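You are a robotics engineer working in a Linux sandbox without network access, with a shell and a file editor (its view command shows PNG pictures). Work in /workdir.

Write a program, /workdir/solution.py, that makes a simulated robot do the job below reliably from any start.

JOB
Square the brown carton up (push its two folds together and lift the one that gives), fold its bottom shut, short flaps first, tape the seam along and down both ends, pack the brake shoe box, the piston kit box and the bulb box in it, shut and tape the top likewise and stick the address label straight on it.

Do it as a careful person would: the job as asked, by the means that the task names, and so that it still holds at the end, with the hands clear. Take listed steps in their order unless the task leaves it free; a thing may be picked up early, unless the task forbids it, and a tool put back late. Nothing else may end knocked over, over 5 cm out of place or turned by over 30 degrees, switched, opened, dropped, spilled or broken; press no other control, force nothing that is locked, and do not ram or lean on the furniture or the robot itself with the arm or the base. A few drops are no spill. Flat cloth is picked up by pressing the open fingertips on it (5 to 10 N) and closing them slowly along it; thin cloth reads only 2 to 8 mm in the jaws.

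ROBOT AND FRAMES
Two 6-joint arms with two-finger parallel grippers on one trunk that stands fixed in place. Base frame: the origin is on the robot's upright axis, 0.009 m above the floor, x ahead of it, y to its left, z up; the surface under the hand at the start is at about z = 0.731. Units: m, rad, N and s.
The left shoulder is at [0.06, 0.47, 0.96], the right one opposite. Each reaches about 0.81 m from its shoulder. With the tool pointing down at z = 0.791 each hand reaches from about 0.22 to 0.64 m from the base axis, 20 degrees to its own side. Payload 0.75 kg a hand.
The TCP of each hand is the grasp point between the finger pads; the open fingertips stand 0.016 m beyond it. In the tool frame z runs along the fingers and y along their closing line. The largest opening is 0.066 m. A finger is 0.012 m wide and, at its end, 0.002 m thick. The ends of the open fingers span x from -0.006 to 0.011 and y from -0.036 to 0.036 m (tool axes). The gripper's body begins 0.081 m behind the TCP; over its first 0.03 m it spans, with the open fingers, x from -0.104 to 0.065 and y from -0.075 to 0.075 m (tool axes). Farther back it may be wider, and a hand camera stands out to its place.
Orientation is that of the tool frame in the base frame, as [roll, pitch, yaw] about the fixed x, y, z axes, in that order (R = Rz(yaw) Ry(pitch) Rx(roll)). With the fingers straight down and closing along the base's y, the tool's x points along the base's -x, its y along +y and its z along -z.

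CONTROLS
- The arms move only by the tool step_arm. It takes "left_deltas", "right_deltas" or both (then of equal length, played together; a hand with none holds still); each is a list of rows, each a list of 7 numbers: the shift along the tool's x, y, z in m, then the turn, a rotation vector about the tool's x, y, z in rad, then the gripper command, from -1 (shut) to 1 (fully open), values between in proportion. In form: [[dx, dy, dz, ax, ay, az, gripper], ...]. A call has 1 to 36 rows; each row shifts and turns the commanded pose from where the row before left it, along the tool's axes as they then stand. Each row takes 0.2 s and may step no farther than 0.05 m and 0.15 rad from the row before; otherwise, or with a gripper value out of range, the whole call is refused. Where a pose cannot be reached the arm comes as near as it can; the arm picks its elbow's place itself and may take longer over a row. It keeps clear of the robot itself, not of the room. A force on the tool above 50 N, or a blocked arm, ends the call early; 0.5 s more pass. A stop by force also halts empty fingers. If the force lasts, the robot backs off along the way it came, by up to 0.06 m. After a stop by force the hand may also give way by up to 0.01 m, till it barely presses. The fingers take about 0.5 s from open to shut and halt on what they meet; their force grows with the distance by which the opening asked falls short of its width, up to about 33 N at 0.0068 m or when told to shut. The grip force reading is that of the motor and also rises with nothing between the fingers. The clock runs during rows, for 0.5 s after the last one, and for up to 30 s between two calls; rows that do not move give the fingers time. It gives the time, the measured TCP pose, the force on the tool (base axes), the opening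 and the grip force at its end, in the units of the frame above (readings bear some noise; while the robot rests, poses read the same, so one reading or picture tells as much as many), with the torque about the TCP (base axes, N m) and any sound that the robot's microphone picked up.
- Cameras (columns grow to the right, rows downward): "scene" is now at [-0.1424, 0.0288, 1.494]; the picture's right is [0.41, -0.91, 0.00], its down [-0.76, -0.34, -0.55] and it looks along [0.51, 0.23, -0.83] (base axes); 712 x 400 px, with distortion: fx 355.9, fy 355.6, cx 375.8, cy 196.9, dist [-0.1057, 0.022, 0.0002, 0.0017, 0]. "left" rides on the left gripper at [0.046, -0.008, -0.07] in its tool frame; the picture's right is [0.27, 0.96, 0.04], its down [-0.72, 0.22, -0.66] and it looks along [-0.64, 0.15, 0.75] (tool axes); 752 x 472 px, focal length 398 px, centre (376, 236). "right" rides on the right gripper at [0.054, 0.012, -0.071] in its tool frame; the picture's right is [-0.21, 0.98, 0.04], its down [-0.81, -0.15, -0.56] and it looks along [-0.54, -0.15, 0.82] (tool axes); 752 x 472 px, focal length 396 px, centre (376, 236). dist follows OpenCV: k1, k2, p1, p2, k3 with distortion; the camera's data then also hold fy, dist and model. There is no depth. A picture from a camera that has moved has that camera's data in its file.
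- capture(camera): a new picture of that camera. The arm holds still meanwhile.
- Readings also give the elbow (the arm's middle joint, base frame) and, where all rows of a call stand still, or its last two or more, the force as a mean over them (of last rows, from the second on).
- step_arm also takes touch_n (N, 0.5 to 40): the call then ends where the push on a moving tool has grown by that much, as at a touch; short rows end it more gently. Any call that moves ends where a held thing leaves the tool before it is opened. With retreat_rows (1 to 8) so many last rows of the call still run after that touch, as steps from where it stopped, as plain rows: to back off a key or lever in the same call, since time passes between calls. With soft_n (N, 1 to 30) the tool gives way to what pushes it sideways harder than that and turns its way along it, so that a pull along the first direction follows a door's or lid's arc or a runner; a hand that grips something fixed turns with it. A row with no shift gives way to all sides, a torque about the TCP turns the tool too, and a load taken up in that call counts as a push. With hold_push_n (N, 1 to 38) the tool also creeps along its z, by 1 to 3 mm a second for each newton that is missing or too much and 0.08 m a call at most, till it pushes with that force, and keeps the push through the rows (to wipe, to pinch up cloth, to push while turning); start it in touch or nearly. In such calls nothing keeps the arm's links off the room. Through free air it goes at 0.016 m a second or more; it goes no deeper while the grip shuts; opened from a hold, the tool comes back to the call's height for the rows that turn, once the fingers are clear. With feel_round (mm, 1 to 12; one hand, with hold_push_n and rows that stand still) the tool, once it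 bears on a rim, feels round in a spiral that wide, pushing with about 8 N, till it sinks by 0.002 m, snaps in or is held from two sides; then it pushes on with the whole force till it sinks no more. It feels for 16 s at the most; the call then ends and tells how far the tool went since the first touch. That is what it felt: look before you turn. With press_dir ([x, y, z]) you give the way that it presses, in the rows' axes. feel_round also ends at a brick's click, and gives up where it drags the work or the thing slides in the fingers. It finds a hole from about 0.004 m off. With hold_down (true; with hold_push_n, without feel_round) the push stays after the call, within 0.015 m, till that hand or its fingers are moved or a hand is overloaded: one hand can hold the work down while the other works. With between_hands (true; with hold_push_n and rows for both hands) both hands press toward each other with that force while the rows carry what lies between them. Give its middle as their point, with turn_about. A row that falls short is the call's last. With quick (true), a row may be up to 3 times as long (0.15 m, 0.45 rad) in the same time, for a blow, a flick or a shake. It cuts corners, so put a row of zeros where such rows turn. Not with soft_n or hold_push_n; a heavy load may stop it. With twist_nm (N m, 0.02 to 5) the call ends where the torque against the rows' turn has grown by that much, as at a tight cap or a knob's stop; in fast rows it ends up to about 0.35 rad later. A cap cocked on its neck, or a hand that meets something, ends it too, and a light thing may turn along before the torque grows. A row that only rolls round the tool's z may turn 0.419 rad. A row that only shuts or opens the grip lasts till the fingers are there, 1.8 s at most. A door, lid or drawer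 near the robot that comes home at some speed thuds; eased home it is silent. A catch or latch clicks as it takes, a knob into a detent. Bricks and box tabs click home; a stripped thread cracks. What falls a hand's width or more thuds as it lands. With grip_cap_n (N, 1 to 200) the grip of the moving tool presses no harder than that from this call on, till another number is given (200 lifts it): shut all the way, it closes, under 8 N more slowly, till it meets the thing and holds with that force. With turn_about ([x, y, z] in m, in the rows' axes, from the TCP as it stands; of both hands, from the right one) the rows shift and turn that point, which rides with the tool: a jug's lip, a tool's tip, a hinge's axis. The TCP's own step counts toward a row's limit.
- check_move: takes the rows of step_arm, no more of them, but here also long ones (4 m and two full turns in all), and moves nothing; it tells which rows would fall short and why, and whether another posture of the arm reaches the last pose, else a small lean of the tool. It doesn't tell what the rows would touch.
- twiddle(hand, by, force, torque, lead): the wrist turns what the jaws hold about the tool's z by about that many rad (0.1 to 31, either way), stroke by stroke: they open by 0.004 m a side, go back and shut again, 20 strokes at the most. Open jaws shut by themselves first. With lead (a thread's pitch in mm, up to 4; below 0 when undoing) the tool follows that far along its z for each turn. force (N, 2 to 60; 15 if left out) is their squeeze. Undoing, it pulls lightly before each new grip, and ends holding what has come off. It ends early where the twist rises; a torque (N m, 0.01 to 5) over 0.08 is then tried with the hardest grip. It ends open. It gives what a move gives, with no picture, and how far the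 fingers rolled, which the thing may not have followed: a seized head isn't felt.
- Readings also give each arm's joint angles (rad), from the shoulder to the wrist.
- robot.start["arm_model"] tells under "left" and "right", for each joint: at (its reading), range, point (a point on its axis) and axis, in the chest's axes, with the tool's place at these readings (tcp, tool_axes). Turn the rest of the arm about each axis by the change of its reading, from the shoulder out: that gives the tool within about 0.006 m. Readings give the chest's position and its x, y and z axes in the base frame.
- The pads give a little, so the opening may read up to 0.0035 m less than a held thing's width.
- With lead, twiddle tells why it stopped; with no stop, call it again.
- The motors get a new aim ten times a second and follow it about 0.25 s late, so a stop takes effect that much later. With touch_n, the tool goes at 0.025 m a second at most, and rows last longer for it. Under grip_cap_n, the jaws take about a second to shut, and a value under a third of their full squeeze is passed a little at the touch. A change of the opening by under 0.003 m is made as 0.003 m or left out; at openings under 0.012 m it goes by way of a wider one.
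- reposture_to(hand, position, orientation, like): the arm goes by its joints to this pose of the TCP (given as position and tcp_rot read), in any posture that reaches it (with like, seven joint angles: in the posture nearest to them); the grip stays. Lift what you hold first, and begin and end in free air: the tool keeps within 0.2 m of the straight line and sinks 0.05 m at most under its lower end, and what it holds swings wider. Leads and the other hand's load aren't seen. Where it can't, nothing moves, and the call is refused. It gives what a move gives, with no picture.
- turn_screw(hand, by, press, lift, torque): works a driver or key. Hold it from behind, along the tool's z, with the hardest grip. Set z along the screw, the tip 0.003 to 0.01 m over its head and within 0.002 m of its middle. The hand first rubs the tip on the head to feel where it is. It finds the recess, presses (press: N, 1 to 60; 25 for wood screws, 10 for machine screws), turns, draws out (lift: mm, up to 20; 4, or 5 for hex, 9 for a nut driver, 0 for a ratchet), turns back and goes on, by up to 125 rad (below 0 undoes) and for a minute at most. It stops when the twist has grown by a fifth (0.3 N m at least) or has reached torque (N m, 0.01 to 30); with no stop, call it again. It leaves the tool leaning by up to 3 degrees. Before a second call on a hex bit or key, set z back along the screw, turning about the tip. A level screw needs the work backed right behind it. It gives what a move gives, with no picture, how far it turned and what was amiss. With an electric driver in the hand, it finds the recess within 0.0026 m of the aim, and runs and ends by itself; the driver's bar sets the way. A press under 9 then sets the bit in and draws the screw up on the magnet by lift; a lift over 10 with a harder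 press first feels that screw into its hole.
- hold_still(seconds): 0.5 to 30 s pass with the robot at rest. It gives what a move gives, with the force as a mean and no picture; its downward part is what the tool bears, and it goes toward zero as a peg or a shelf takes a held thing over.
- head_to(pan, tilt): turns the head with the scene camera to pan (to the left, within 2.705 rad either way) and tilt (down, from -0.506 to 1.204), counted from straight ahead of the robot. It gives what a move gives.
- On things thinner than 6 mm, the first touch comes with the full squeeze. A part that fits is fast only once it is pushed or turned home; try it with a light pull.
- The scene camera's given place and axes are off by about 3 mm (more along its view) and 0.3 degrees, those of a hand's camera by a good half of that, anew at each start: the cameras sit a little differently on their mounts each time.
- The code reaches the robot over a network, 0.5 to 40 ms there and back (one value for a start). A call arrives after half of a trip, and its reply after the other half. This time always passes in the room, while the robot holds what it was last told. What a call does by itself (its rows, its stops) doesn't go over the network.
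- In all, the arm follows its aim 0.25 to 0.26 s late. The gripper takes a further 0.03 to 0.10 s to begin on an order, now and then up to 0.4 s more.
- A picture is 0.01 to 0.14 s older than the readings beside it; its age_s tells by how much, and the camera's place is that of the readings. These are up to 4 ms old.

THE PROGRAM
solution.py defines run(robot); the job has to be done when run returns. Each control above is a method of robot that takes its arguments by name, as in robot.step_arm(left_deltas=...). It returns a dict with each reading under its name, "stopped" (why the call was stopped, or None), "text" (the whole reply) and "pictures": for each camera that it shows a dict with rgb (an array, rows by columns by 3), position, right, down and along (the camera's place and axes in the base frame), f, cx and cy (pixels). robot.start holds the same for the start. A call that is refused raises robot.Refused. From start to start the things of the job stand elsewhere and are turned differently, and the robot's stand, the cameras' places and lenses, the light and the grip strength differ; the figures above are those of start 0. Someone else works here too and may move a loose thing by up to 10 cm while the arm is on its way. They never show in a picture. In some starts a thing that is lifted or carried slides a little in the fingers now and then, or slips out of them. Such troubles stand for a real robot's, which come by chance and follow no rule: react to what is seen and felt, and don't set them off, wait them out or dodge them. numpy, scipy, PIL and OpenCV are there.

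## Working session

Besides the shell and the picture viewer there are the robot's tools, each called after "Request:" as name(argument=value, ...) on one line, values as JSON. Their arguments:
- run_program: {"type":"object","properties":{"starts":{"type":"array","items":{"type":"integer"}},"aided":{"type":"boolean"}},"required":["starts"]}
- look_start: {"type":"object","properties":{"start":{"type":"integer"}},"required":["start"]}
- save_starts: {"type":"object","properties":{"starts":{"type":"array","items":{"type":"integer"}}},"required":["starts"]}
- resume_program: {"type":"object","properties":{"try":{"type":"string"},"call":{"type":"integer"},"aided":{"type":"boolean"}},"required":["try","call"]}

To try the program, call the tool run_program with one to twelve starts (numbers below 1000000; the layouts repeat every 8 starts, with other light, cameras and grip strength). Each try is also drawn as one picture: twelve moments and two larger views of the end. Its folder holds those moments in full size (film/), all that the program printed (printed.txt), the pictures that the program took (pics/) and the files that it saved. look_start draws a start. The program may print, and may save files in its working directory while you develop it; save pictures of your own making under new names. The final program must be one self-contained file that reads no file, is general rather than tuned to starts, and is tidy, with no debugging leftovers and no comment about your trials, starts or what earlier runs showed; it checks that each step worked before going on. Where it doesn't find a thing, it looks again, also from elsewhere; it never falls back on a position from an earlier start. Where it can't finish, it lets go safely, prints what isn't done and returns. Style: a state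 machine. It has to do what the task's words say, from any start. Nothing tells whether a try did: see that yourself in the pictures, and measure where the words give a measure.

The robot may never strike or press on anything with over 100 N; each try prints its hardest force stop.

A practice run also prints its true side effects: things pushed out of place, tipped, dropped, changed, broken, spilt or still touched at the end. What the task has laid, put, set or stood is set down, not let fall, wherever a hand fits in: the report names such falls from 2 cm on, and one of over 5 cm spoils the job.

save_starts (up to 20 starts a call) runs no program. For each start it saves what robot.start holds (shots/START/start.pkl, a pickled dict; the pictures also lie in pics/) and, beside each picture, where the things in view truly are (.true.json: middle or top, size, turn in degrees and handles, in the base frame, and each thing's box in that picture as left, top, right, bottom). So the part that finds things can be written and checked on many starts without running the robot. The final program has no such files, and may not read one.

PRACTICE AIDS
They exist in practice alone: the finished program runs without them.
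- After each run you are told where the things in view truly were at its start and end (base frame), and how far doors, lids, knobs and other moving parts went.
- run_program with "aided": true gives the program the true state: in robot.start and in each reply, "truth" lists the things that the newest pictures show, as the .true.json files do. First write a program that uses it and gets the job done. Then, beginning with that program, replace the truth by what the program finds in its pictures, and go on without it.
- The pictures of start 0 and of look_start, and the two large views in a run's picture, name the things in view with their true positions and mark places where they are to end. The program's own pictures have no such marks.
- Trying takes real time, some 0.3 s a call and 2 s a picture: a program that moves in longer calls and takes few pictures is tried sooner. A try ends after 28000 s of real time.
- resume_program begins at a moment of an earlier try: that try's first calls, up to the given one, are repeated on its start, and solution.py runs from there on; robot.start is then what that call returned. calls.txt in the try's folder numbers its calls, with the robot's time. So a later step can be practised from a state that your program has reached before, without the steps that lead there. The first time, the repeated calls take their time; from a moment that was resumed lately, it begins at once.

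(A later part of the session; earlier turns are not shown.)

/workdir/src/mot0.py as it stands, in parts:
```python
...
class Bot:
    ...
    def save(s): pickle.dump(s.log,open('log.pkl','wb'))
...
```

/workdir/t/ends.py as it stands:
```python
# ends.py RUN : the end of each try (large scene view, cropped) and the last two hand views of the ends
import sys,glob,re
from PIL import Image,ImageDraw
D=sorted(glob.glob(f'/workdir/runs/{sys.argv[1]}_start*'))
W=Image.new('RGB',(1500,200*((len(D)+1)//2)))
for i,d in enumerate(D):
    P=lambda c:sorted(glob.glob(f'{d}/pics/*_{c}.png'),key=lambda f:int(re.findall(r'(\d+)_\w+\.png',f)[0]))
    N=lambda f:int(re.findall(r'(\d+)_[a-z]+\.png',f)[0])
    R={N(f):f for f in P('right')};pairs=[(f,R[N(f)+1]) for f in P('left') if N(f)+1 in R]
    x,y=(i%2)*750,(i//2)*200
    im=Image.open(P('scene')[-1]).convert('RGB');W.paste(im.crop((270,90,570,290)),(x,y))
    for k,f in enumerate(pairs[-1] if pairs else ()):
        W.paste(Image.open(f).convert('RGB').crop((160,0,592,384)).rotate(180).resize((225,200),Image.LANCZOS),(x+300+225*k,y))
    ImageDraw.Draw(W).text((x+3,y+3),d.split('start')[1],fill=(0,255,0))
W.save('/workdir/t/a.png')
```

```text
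truly, at the start (base frame, m): brown carton middle [0.45, -0.101, 0.735], turned -104.0 degrees; brake shoe box middle [0.383, 0.111, 0.753], turned -89.0 degrees; brown carton inside top [0.406, -0.091, 0.812], turned -104.0 degrees; piston kit box middle [0.535, 0.115, 0.755], turned 61.0 degrees; bulb box middle [0.459, 0.134, 0.751], turned 67.0 degrees; address label middle [0.654, 0.095, 0.808], turned -104.0 degrees; brown carton front bottom flap middle [0.363, -0.08, 0.735], turned to 0.0 degrees (shut 90.0, open 0.0); brown carton left bottom flap middle [0.376, -0.047, 0.742], turned to 0.0 degrees (shut 90.0, open 0.0); brown carton back bottom flap middle [0.327, -0.225, 0.744], turned to 0.0 degrees (shut 90.0, open 0.0); brown carton left wall middle [0.458, -0.067, 0.742], turned to 2.0 degrees (shut 90.0, open 0.0); brown carton back wall middle [0.413, -0.247, 0.744], turned to 178.0 degrees (shut 90.0, open 0.0); brown carton left top flap middle [0.54, -0.088, 0.742], turned to 0.0 degrees (shut 90.0, open 0.0); brown carton front top flap middle [0.536, -0.123, 0.735], turned to 0.0 degrees (shut 90.0, open 0.0); brown carton back top flap middle [0.499, -0.269, 0.744], turned to 0.0 degrees (shut 90.0, open 0.0); label feeder middle [0.679, 0.088, 0.771], turned -104.0 degrees
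truly, at the end (base frame, m): brown carton middle [0.488, -0.079, 0.785], turned -58.0 degrees; address label middle [0.444, -0.103, 0.838], turned -148.0 degrees; brown carton back top flap middle [0.391, -0.141, 0.836], turned to 90.2 degrees (shut 90.0, open 0.0); brown carton right top flap middle [0.462, -0.182, 0.832], turned to 90.0 degrees (shut 90.0, open 0.0); brown carton back wall middle [0.358, -0.161, 0.786], turned to 90.3 degrees (shut 90.0, open 0.0); brown carton right wall middle [0.482, -0.215, 0.786], turned to 89.7 degrees (shut 90.0, open 0.0); brown carton front top flap middle [0.456, -0.099, 0.836], turned to 90.3 degrees (shut 90.0, open 0.0); red tape gun middle [0.404, -0.498, 0.762], turned -114.0 degrees; brown carton left top flap middle [0.384, -0.057, 0.832], turned to 90.0 degrees (shut 90.0, open 0.0)
truly, parts that move: brown carton front bottom flap turns from 90 (shut) to 0 (open) degrees: 0 at the start, 0 to 90.3 on the way, 90 at the end; brown carton left bottom flap turns from 90 (shut) to 0 (open) degrees: 0 at the start, 0 to 129.1 on the way, 89.8 at the end; brown carton back bottom flap turns from 90 (shut) to 0 (open) degrees: 0 at the start, 0 to 90.3 on the way, 90 at the end; brown carton left wall turns from 90 (shut) to 0 (open) degrees: 2 at the start, 2 to 135 on the way, 89.7 at the end; brown carton back wall turns from 90 (shut) to 0 (open) degrees: 178 at the start, 45 to 178 on the way, 90.3 at the end; brown carton left top flap turns from 90 (shut) to 0 (open) degrees: 0 at the start, 0 to 121.9 on the way, 90 at the end; brown carton front top flap turns from 90 (shut) to 0 (open) degrees: 0 at the start, -1.3 to 90.3 on the way, 90.3 at the end; brown carton back top flap turns from 90 (shut) to 0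 (open) degrees: 0 at the start, -2.8 to 90.3 on the way, 90.2 at the end

start 160: the program ran to its end; ended at 1241 s after 609 calls; force stops 0; side effects: none; picture: runs/181_start160/film.png
truly, at the start (base frame, m): brown carton middle [0.451, -0.078, 0.733], turned -102.0 degrees; brake shoe box middle [0.369, 0.165, 0.751], turned -101.0 degrees; brown carton inside top [0.407, -0.068, 0.81], turned -102.0 degrees; piston kit box middle [0.481, 0.194, 0.752], turned -119.0 degrees; bulb box middle [0.538, 0.12, 0.749], turned -104.0 degrees; address label middle [0.648, 0.125, 0.806], turned -102.0 degrees; brown carton back bottom flap middle [0.333, -0.205, 0.742], turned to 0.0 degrees (shut 90.0, open 0.0); brown carton back wall middle [0.42, -0.224, 0.742], turned to 178.0 degrees (shut 90.0, open 0.0); brown carton front bottom flap middle [0.364, -0.059, 0.733], turned to 0.0 degrees (shut 90.0, open 0.0); brown carton left bottom flap middle [0.375, -0.025, 0.74], turned to 0.0 degrees (shut 90.0, open 0.0); brown carton left wall middle [0.459, -0.043, 0.74], turned to 2.0 degrees (shut 90.0, open 0.0); brown carton back top flap middle [0.506, -0.243, 0.742], turned to 0.0 degrees (shut 90.0, open 0.0); brown carton front top flap middle [0.538, -0.096, 0.733], turned to 0.0 degrees (shut 90.0, open 0.0); brown carton left top flap middle [0.542, -0.061, 0.74], turned to 0.0 degrees (shut 90.0, open 0.0); carton leaflet middle [0.722, -0.213, 0.864], turned -102.0 degrees; red tape gun middle [0.403, -0.457, 0.76], turned -69.0 degrees
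truly, at the end (base frame, m): address label middle [0.438, -0.103, 0.836], turned -149.0 degrees; brown carton right top flap middle [0.454, -0.182, 0.83], turned to 90.0 degrees (shut 90.0, open 0.0); brown carton back top flap middle [0.383, -0.138, 0.834], turned to 90.2 degrees (shut 90.0, open 0.0); brown carton back wall middle [0.35, -0.158, 0.784], turned to 90.3 degrees (shut 90.0, open 0.0); red tape gun middle [0.397, -0.451, 0.76], turned -70.0 degrees; brown carton right wall middle [0.473, -0.215, 0.784], turned to 89.7 degrees (shut 90.0, open 0.0); brown carton front top flap middle [0.449, -0.098, 0.834], turned to 90.3 degrees (shut 90.0, open 0.0); brown carton left top flap middle [0.379, -0.055, 0.83], turned to 90.0 degrees (shut 90.0, open 0.0)
truly, parts that move: brown carton back bottom flap turns from 90 (shut) to 0 (open) degrees: 0 at the start, -0.5 to 90.3 on the way, 90 at the end; brown carton back wall turns from 90 (shut) to 0 (open) degrees: 178 at the start, 45 to 178 on the way, 90.3 at the end; brown carton front bottom flap turns from 90 (shut) to 0 (open) degrees: 0 at the start, 0 to 90.3 on the way, 90 at the end; brown carton left bottom flap turns from 90 (shut) to 0 (open) degrees: 0 at the start, 0 to 130.2 on the way, 89.8 at the end; brown carton left wall turns from 90 (shut) to 0 (open) degrees: 2 at the start, 2 to 135 on the way, 89.7 at the end; brown carton back top flap turns from 90 (shut) to 0 (open) degrees: 0 at the start, -1.8 to 90.3 on the way, 90.2 at the end; brown carton front top flap turns from 90 (shut) to 0 (open) degrees: 0 at the start, -1.8 to 90.3 on the way, 90.3 at the end; brown carton left top flap turns from 90 (shut) to 0 (open) degrees: 0 at the start, 0 to 122.1 on the way, 90 at the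 end
pick_box: the piston kit box has moved

start 161: the program ran to its end; ended at 1227 s after 596 calls; force stops 0; side effects: none; picture: runs/181_start161/film.png
truly, at the start (base frame, m): brake shoe box middle [0.297, 0.317, 0.769], turned -70.0 degrees; brown carton inside top [0.302, 0.033, 0.827], turned -64.0 degrees; piston kit box middle [0.38, 0.297, 0.77], turned -79.0 degrees; bulb box middle [0.448, 0.305, 0.767], turned -91.0 degrees; address label middle [0.546, 0.308, 0.824], turned -106.0 degrees; brown carton left wall middle [0.326, 0.084, 0.757], turned to 2.0 degrees (shut 90.0, open 0.0); brown carton back wall middle [0.408, -0.082, 0.759], turned to 178.0 degrees (shut 90.0, open 0.0); brown carton front bottom flap middle [0.262, 0.014, 0.75], turned to 0.0 degrees (shut 90.0, open 0.0); brown carton left bottom flap middle [0.25, 0.047, 0.757], turned to 0.0 degrees (shut 90.0, open 0.0); brown carton front top flap middle [0.422, 0.092, 0.75], turned to 0.0 degrees (shut 90.0, open 0.0); brown carton left top flap middle [0.403, 0.122, 0.757], turned to 0.0 degrees (shut 90.0, open 0.0); brown carton back bottom flap middle [0.328, -0.121, 0.759], turned to 0.0 degrees (shut 90.0, open 0.0); brown carton back top flap middle [0.488, -0.042, 0.759], turned to 0.0 degrees (shut 90.0, open 0.0); label feeder middle [0.571, 0.301, 0.786], turned -106.0 degrees; carton leaflet middle [0.689, -0.02, 0.881], turned -89.0 degrees; red tape gun middle [0.474, -0.348, 0.777], turned 41.0 degrees
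truly, at the end (base frame, m): brown carton middle [0.483, -0.048, 0.801], turned -54.0 degrees; address label middle [0.444, -0.079, 0.853], turned -143.0 degrees; brown carton back top flap middle [0.39, -0.115, 0.851], turned to 90.2 degrees (shut 90.0, open 0.0); brown carton right top flap middle [0.464, -0.152, 0.848], turned to 90.0 degrees (shut 90.0, open 0.0); red tape gun middle [0.476, -0.351, 0.777], turned 42.0 degrees; brown carton back wall middle [0.358, -0.138, 0.801], turned to 90.2 degrees (shut 90.0, open 0.0); brown carton right wall middle [0.486, -0.183, 0.801], turned to 89.8 degrees (shut 90.0, open 0.0); brown carton front top flap middle [0.452, -0.07, 0.851], turned to 90.3 degrees (shut 90.0, open 0.0); brown carton left top flap middle [0.378, -0.033, 0.848], turned to 90.0 degrees (shut 90.0, open 0.0); label feeder middle [0.571, 0.301, 0.786], turned -106.0 degrees
truly, parts that move: brown carton left wall turns from 90 (shut) to 0 (open) degrees: 2 at the start, 2 to 134.2 on the way, 89.8 at the end; brown carton back wall turns from 90 (shut) to 0 (open) degrees: 178 at the start, 45.8 to 178 on the way, 90.2 at the end; brown carton front bottom flap turns from 90 (shut) to 0 (open) degrees: 0 at the start, -1.5 to 90.3 on the way, 90 at the end; brown carton left bottom flap turns from 90 (shut) to 0 (open) degrees: 0 at the start, 0 to 128 on the way, 89.8 at the end; brown carton front top flap turns from 90 (shut) to 0 (open) degrees: 0 at the start, -1.2 to 90.3 on the way, 90.3 at the end; brown carton left top flap turns from 90 (shut) to 0 (open) degrees: 0 at the start, 0 to 122.1 on the way, 90 at the end; brown carton back bottom flap turns from 90 (shut) to 0 (open) degrees: 0 at the start, -1.4 to 90.3 on the way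, 90 at the end; brown carton back top flap turns from 90 (shut) to 0 (open) degrees: 0 at the start, -1 to 90.3 on the way, 90.2 at the end

start 162: the program ran to its end; ended at 1229 s after 602 calls; force stops 0; side effects: none; picture: runs/181_start162/film.png
truly, at the start (base frame, m): brown carton middle [0.442, -0.044, 0.735], turned -92.0 degrees; brake shoe box middle [0.481, 0.22, 0.755], turned -77.0 degrees; brown carton inside top [0.398, -0.042, 0.812], turned -92.0 degrees; piston kit box middle [0.571, 0.183, 0.756], turned -102.0 degrees; bulb box middle [0.65, 0.227, 0.753], turned -93.0 degrees; address label middle [0.742, 0.218, 0.809], turned -97.0 degrees; brown carton back bottom flap middle [0.347, -0.19, 0.744], turned to 0.0 degrees (shut 90.0, open 0.0); brown carton front bottom flap middle [0.353, -0.04, 0.735], turned to 0.0 degrees (shut 90.0, open 0.0); brown carton left bottom flap middle [0.359, -0.005, 0.742], turned to 0.0 degrees (shut 90.0, open 0.0); brown carton back wall middle [0.436, -0.194, 0.744], turned to 178.0 degrees (shut 90.0, open 0.0); brown carton left wall middle [0.444, -0.009, 0.742], turned to 2.0 degrees (shut 90.0, open 0.0); brown carton back top flap middle [0.525, -0.197, 0.744], turned to 0.0 degrees (shut 90.0, open 0.0); brown carton front top flap middle [0.531, -0.048, 0.735], turned to 0.0 degrees (shut 90.0, open 0.0); brown carton left top flap middle [0.529, -0.012, 0.742], turned to 0.0 degrees (shut 90.0, open 0.0); label feeder middle [0.767, 0.215, 0.771], turned -97.0 degrees; red tape gun middle [0.534, -0.427, 0.762], turned -30.0 degrees
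truly, at the end (base frame, m): address label middle [0.444, -0.093, 0.838], turned -145.0 degrees; brown carton back top flap middle [0.392, -0.132, 0.836], turned to 90.2 degrees (shut 90.0, open 0.0); brown carton right top flap middle [0.465, -0.171, 0.833], turned to 90.0 degrees (shut 90.0, open 0.0); brown carton back wall middle [0.36, -0.154, 0.786], turned to 90.1 degrees (shut 90.0, open 0.0); brown carton right wall middle [0.487, -0.202, 0.786], turned to 89.9 degrees (shut 90.0, open 0.0); brown carton front top flap middle [0.455, -0.088, 0.836], turned to 90.3 degrees (shut 90.0, open 0.0); brown carton left top flap middle [0.381, -0.049, 0.833], turned to 90.0 degrees (shut 90.0, open 0.0); red tape gun middle [0.534, -0.429, 0.762], turned -32.0 degrees
truly, parts that move: brown carton back bottom flap turns from 90 (shut) to 0 (open) degrees: 0 at the start, -0.9 to 90.3 on the way, 90 at the end; brown carton front bottom flap turns from 90 (shut) to 0 (open) degrees: 0 at the start, -0.8 to 90.3 on the way, 90 at the end; brown carton left bottom flap turns from 90 (shut) to 0 (open) degrees: 0 at the start, -0.3 to 129.6 on the way, 89.8 at the end; brown carton back wall turns from 90 (shut) to 0 (open) degrees: 178 at the start, 45 to 178 on the way, 90.1 at the end; brown carton left wall turns from 90 (shut) to 0 (open) degrees: 2 at the start, 2 to 135 on the way, 89.9 at the end; brown carton back top flap turns from 90 (shut) to 0 (open) degrees: 0 at the start, -2 to 90.3 on the way, 90.2 at the end; brown carton front top flap turns from 90 (shut) to 0 (open) degrees: 0 at the start, -0.1 to 90.3 on the way, 90.3 at the end; brown carton left top flap turns from 90 (shut) to 0 (open) degrees: 0 at the start, 0 to 121.8 on the way, 90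 at the end

start 163: the program ran to its end; ended at 1205 s after 589 calls; force stops 0; side effects: none; picture: runs/181_start163/film.png
truly, at the start (base frame, m): brown carton middle [0.428, 0.043, 0.735], turned -87.0 degrees; brake shoe box middle [0.302, 0.265, 0.755], turned -77.0 degrees; brown carton inside top [0.383, 0.041, 0.811], turned -87.0 degrees; piston kit box middle [0.388, 0.317, 0.757], turned -77.0 degrees; bulb box middle [0.465, 0.276, 0.753], turned -92.0 degrees; address label middle [0.573, 0.283, 0.808], turned -82.0 degrees; brown carton back bottom flap middle [0.348, -0.111, 0.744], turned to 0.0 degrees (shut 90.0, open 0.0); brown carton front bottom flap middle [0.339, 0.038, 0.735], turned to 0.0 degrees (shut 90.0, open 0.0); brown carton back wall middle [0.436, -0.106, 0.744], turned to 178.0 degrees (shut 90.0, open 0.0); brown carton left bottom flap middle [0.341, 0.074, 0.741], turned to 0.0 degrees (shut 90.0, open 0.0); brown carton left wall middle [0.426, 0.078, 0.741], turned to 2.0 degrees (shut 90.0, open 0.0); brown carton back top flap middle [0.525, -0.101, 0.744], turned to 0.0 degrees (shut 90.0, open 0.0); label feeder middle [0.598, 0.287, 0.77], turned -82.0 degrees; brown carton front top flap middle [0.516, 0.049, 0.735], turned to 0.0 degrees (shut 90.0, open 0.0); brown carton left top flap middle [0.511, 0.083, 0.741], turned to 0.0 degrees (shut 90.0, open 0.0); carton leaflet middle [0.701, -0.019, 0.866], turned -90.0 degrees
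truly, at the end (base frame, m): address label middle [0.438, -0.103, 0.838], turned -147.0 degrees; brown carton back top flap middle [0.381, -0.14, 0.836], turned to 90.2 degrees (shut 90.0, open 0.0); brown carton right top flap middle [0.453, -0.18, 0.832], turned to 90.0 degrees (shut 90.0, open 0.0); brown carton back wall middle [0.349, -0.16, 0.785], turned to 90.7 degrees (shut 90.0, open 0.0); brown carton right wall middle [0.474, -0.213, 0.785], turned to 89.3 degrees (shut 90.0, open 0.0); brown carton front top flap middle [0.446, -0.097, 0.836], turned to 90.3 degrees (shut 90.0, open 0.0); brown carton left top flap middle [0.374, -0.056, 0.832], turned to 90.0 degrees (shut 90.0, open 0.0); red tape gun middle [0.509, -0.349, 0.762], turned -5.0 degrees
truly, parts that move: brown carton back bottom flap turns from 90 (shut) to 0 (open) degrees: 0 at the start, -0.5 to 90.3 on the way, 90 at the end; brown carton front bottom flap turns from 90 (shut) to 0 (open) degrees: 0 at the start, 0 to 90.3 on the way, 90 at the end; brown carton back wall turns from 90 (shut) to 0 (open) degrees: 178 at the start, 45 to 178 on the way, 90.7 at the end; brown carton left bottom flap turns from 90 (shut) to 0 (open) degrees: 0 at the start, 0 to 132.1 on the way, 89.9 at the end; brown carton left wall turns from 90 (shut) to 0 (open) degrees: 2 at the start, 2 to 135 on the way, 89.3 at the end; brown carton back top flap turns from 90 (shut) to 0 (open) degrees: 0 at the start, -3 to 90.3 on the way, 90.2 at the end; brown carton front top flap turns from 90 (shut) to 0 (open) degrees: 0 at the start, -1.4 to 90.3 on the way, 90.3 at the end; brown carton left top flap turns from 90 (shut) to 0 (open) degrees: 0 at the start, 0 to 121.9 on the way, 90 at the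 end
```

```bash
cd /workdir; python3 t/ends.py 181
```

```text
(no output)
```

View /workdir/t/a.png

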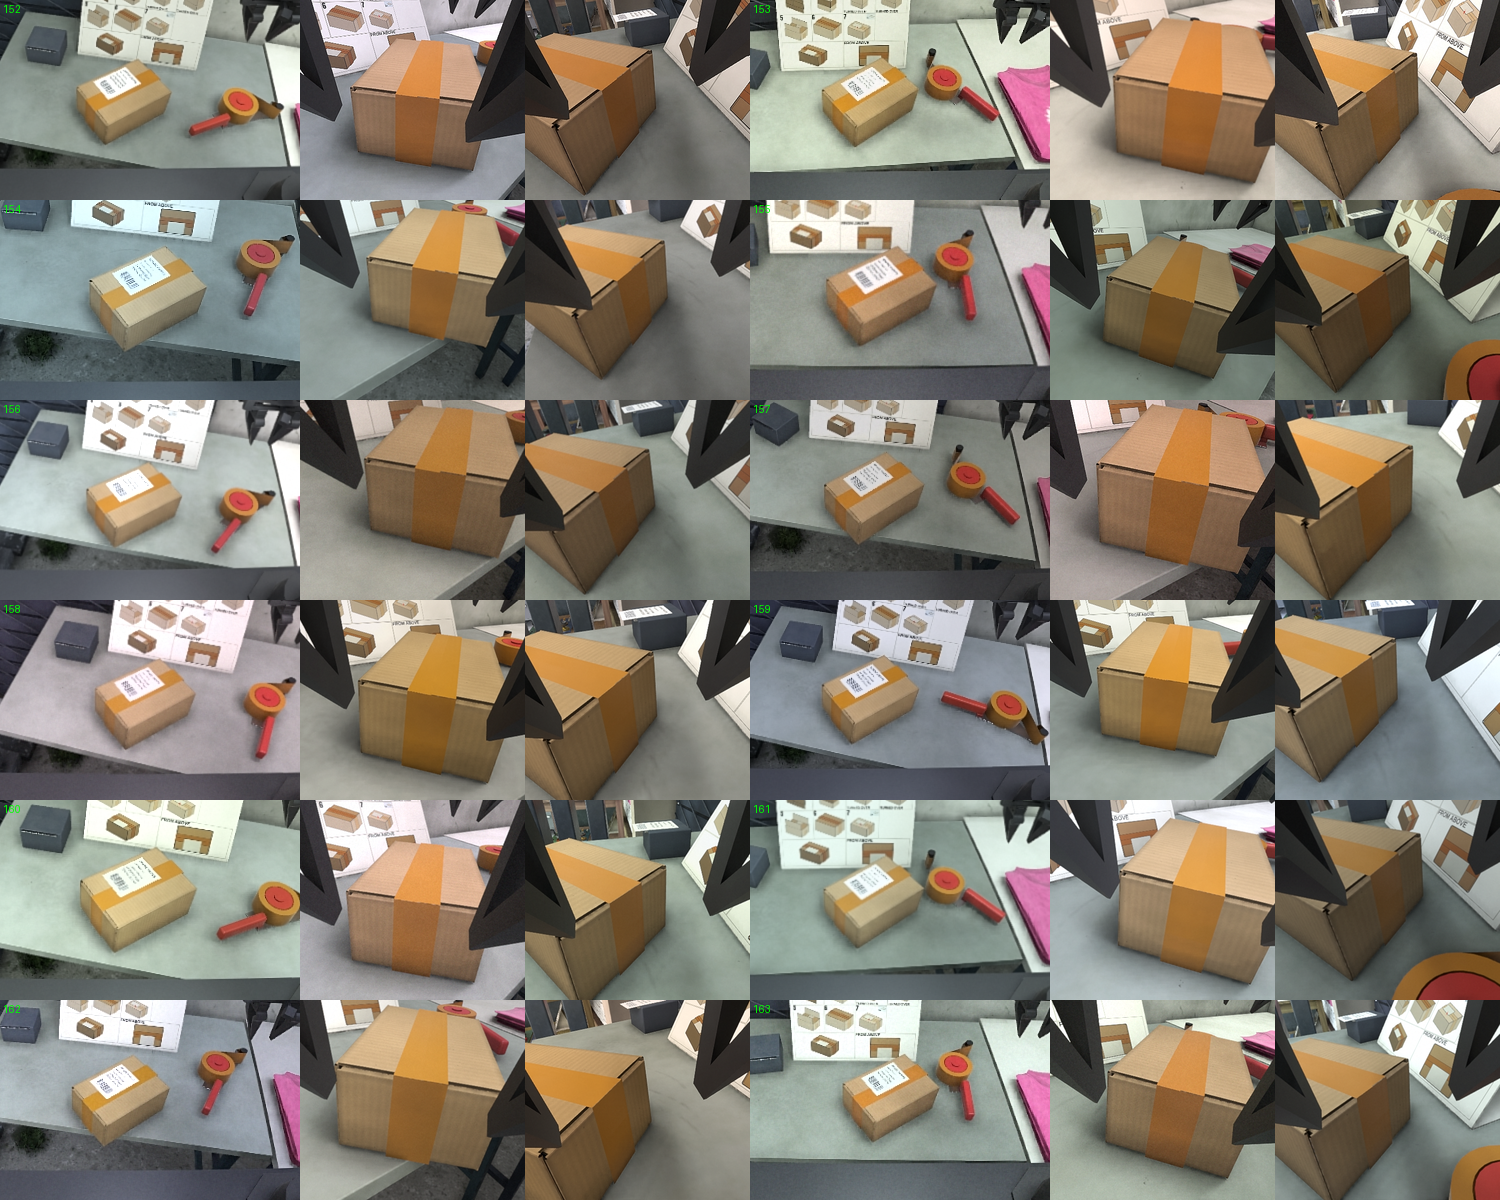

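View /workdir/runs/181_start157/film.png

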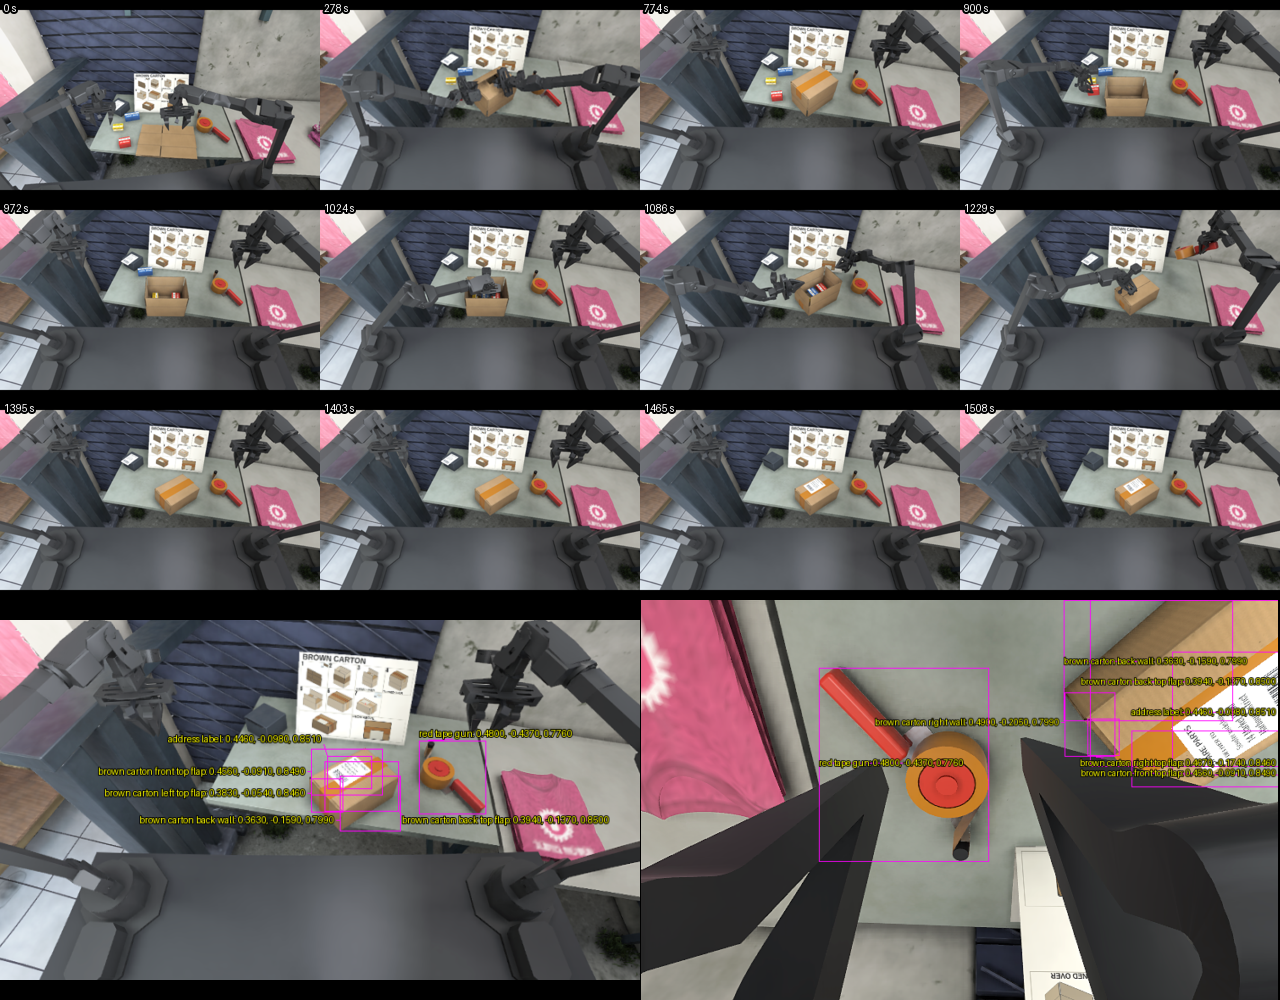

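```bash
cd /workdir && python3 - <<'E'
import glob,re
from PIL import Image,ImageDraw
N=lambda f:int(re.findall(r'(\d+)_[a-z]+\.png',f)[0])
T=[]
for d in sorted(glob.glob('runs/181_start*')):
    P=lambda c:sorted(glob.glob(f'{d}/pics/*_{c}.png'),key=N)
    R={N(f):f for f in P('right')};pairs=[(f,R[N(f)+1]) for f in P('left') if N(f)+1 in R]
    for pr in pairs[:-1]:
        for f in pr:
            im=Image.open(f).convert('RGB').crop((160,0,592,384)).rotate(180).resize((185,165),Image.LANCZOS)
            ImageDraw.Draw(im).text((3,3),f"{d.split('start')[1]} #{N(f)}",fill=(0,255,0));T.append(im)
d='runs/181_start156';S=sorted(glob.glob(f'{d}/pics/*_scene.png'),key=N)
print([N(f) for f in S][-32:],[N(f) for f in sorted(glob.glob(f'{d}/pics/*_right.png'),key=N)][-8:])
W=Image.new('RGB',(185*8,165*4))
for i,im in enumerate(T): W.paste(im,(i%8*185,i//8*165))
W.save('t/a.png')
E
```

```text
[416, 425, 428, 430, 432, 437, 438, 439, 443, 457, 458, 460, 470, 483, 497, 507, 513, 525, 539, 597, 610, 630, 631, 632, 637, 638, 649, 651, 653, 665, 687, 688] [45, 47, 50, 194, 285, 516, 613, 635]
```

View /workdir/t/a.png

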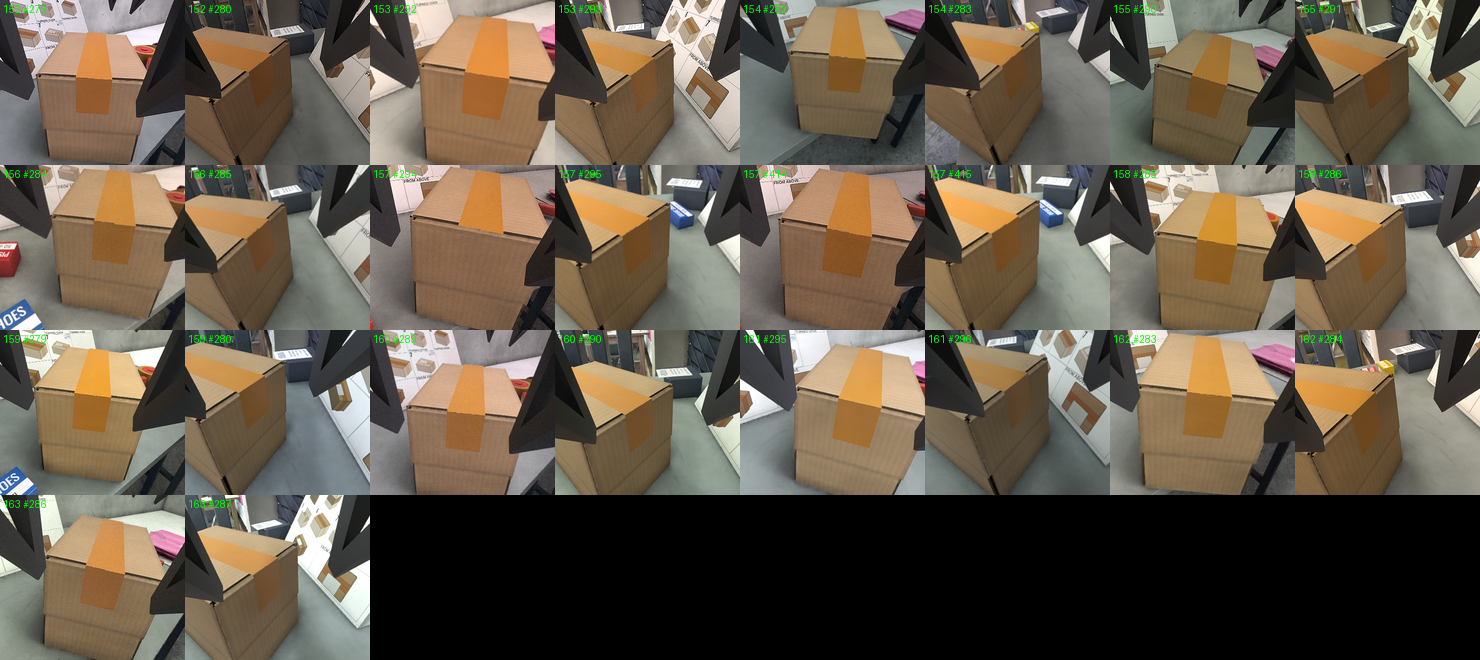

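```bash
cd /workdir && python3 - <<'E'
import glob,re
from PIL import Image,ImageDraw
N=lambda f:int(re.findall(r'(\d+)_[a-z]+\.png',f)[0])
d='runs/181_start156';T=[]
L=[f for f in sorted(glob.glob(f'{d}/pics/*_left.png'),key=N) if 300<N(f)<440]
S=sorted(glob.glob(f'{d}/pics/*_scene.png'),key=N)
print([N(f) for f in L],[N(f) for f in S if 320<N(f)<440])
for f in L[1::2][:5]:
    im=Image.open(f).convert('RGB').resize((300,190));ImageDraw.Draw(im).text((3,3),f"L#{N(f)}",fill=(0,255,0));T.append(im)
T+=[Image.new('RGB',(300,190))]*(5-len(T))
for f in [[s for s in S if N(s)>N(l)][0] for l in L[1::2][:5]]:
    im=Image.open(f).convert('RGB').crop((190,90,490,280));ImageDraw.Draw(im).text((3,3),f"S#{N(f)}",fill=(255,0,0));T.append(im)
T+=[Image.new('RGB',(300,190))]*(10-len(T))
for n in (438,513,597,630):
    im=Image.open(f'{d}/pics/{n}_scene.png').convert('RGB').crop((290,90,590,280));ImageDraw.Draw(im).text((3,3),f"S#{n}",fill=(255,0,0));T.append(im)
W=Image.new('RGB',(1500,570))
for i,im in enumerate(T): W.paste(im,(i%5*300,i//5*190))
W.save('t/a.png')
E
```

```text
[339, 341, 363, 365, 386, 388, 406, 408, 418, 420] [334, 335, 336, 337, 346, 349, 351, 353, 358, 359, 360, 361, 370, 373, 375, 377, 382, 383, 384, 402, 403, 404, 416, 425, 428, 430, 432, 437, 438, 439]
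```

View /workdir/t/a.png

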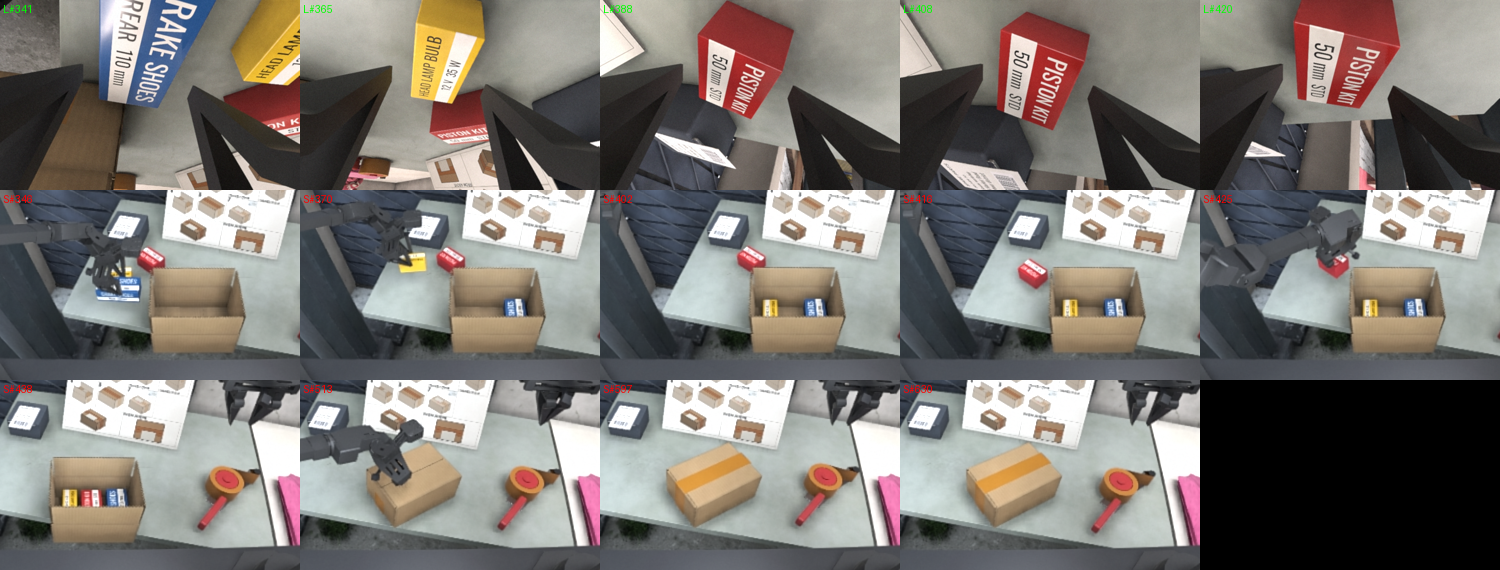

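```bash
cd /workdir && cmp solution.py runs/181_start163/solution.py && echo "identical to the tested file"; grep -nE "open\(|pickle|truth|log\(|note\(|SPY|DEV|TAPE\.|imwrite|import os|#D" solution.py; echo "--- comments:"; grep -n "#" solution.py | cut -c1-190; python3 -m pyflakes solution.py 2>/dev/null | head; awk '{ if (length($0)>140) c++ } END { print c+0, "lines over 140" }' solution.py
```

```text
identical to the tested file
--- comments:
15:# ---------------------------------------------------------------- geometry
118:# ---------------------------------------------------------------- arms
346:# ---------------------------------------------------------------- the things, as sets of convex solids
574:# ---------------------------------------------------------------- eyes
929:# ---------------------------------------------------------------- the job
945:GUN_SPARE = 0.088  # with less reach to spare, the shoulder cannot lift the tape gun
946:SAFE_FORCE = 40  # the reading includes the joints' friction, and the robot stops at 50 N
1187:            if abs(arms.pose(hand).p[1]) > abs(park.p[1]):  # from out at the side it comes in high, over what stands beside the table
1528:        if arms.jaws('right', 0) > 0.021:  # only the fingertips have reached the handle
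1559:        for posture in WRIST_FLIP:  # the gun hangs plumb all along this way, so it stays as it is in the jaws
1637:            if arms.sounds['rip'] == rips:  # the tape is heard unrolling once it has taken round the corner
1639:                roll(-end - 0.017, first + 0.002, steepest_lean(arms, lid, first) - 9, 0, 0)  # the arm only sinks from here on
0 lines over 140
```

```bash
cd /workdir && cmp solution.py runs/181_start163/solution.py && python3 -c "import solution; print('ok', callable(solution.run))" && wc -l solution.py
```

```text
ok True
1906 solution.py
```

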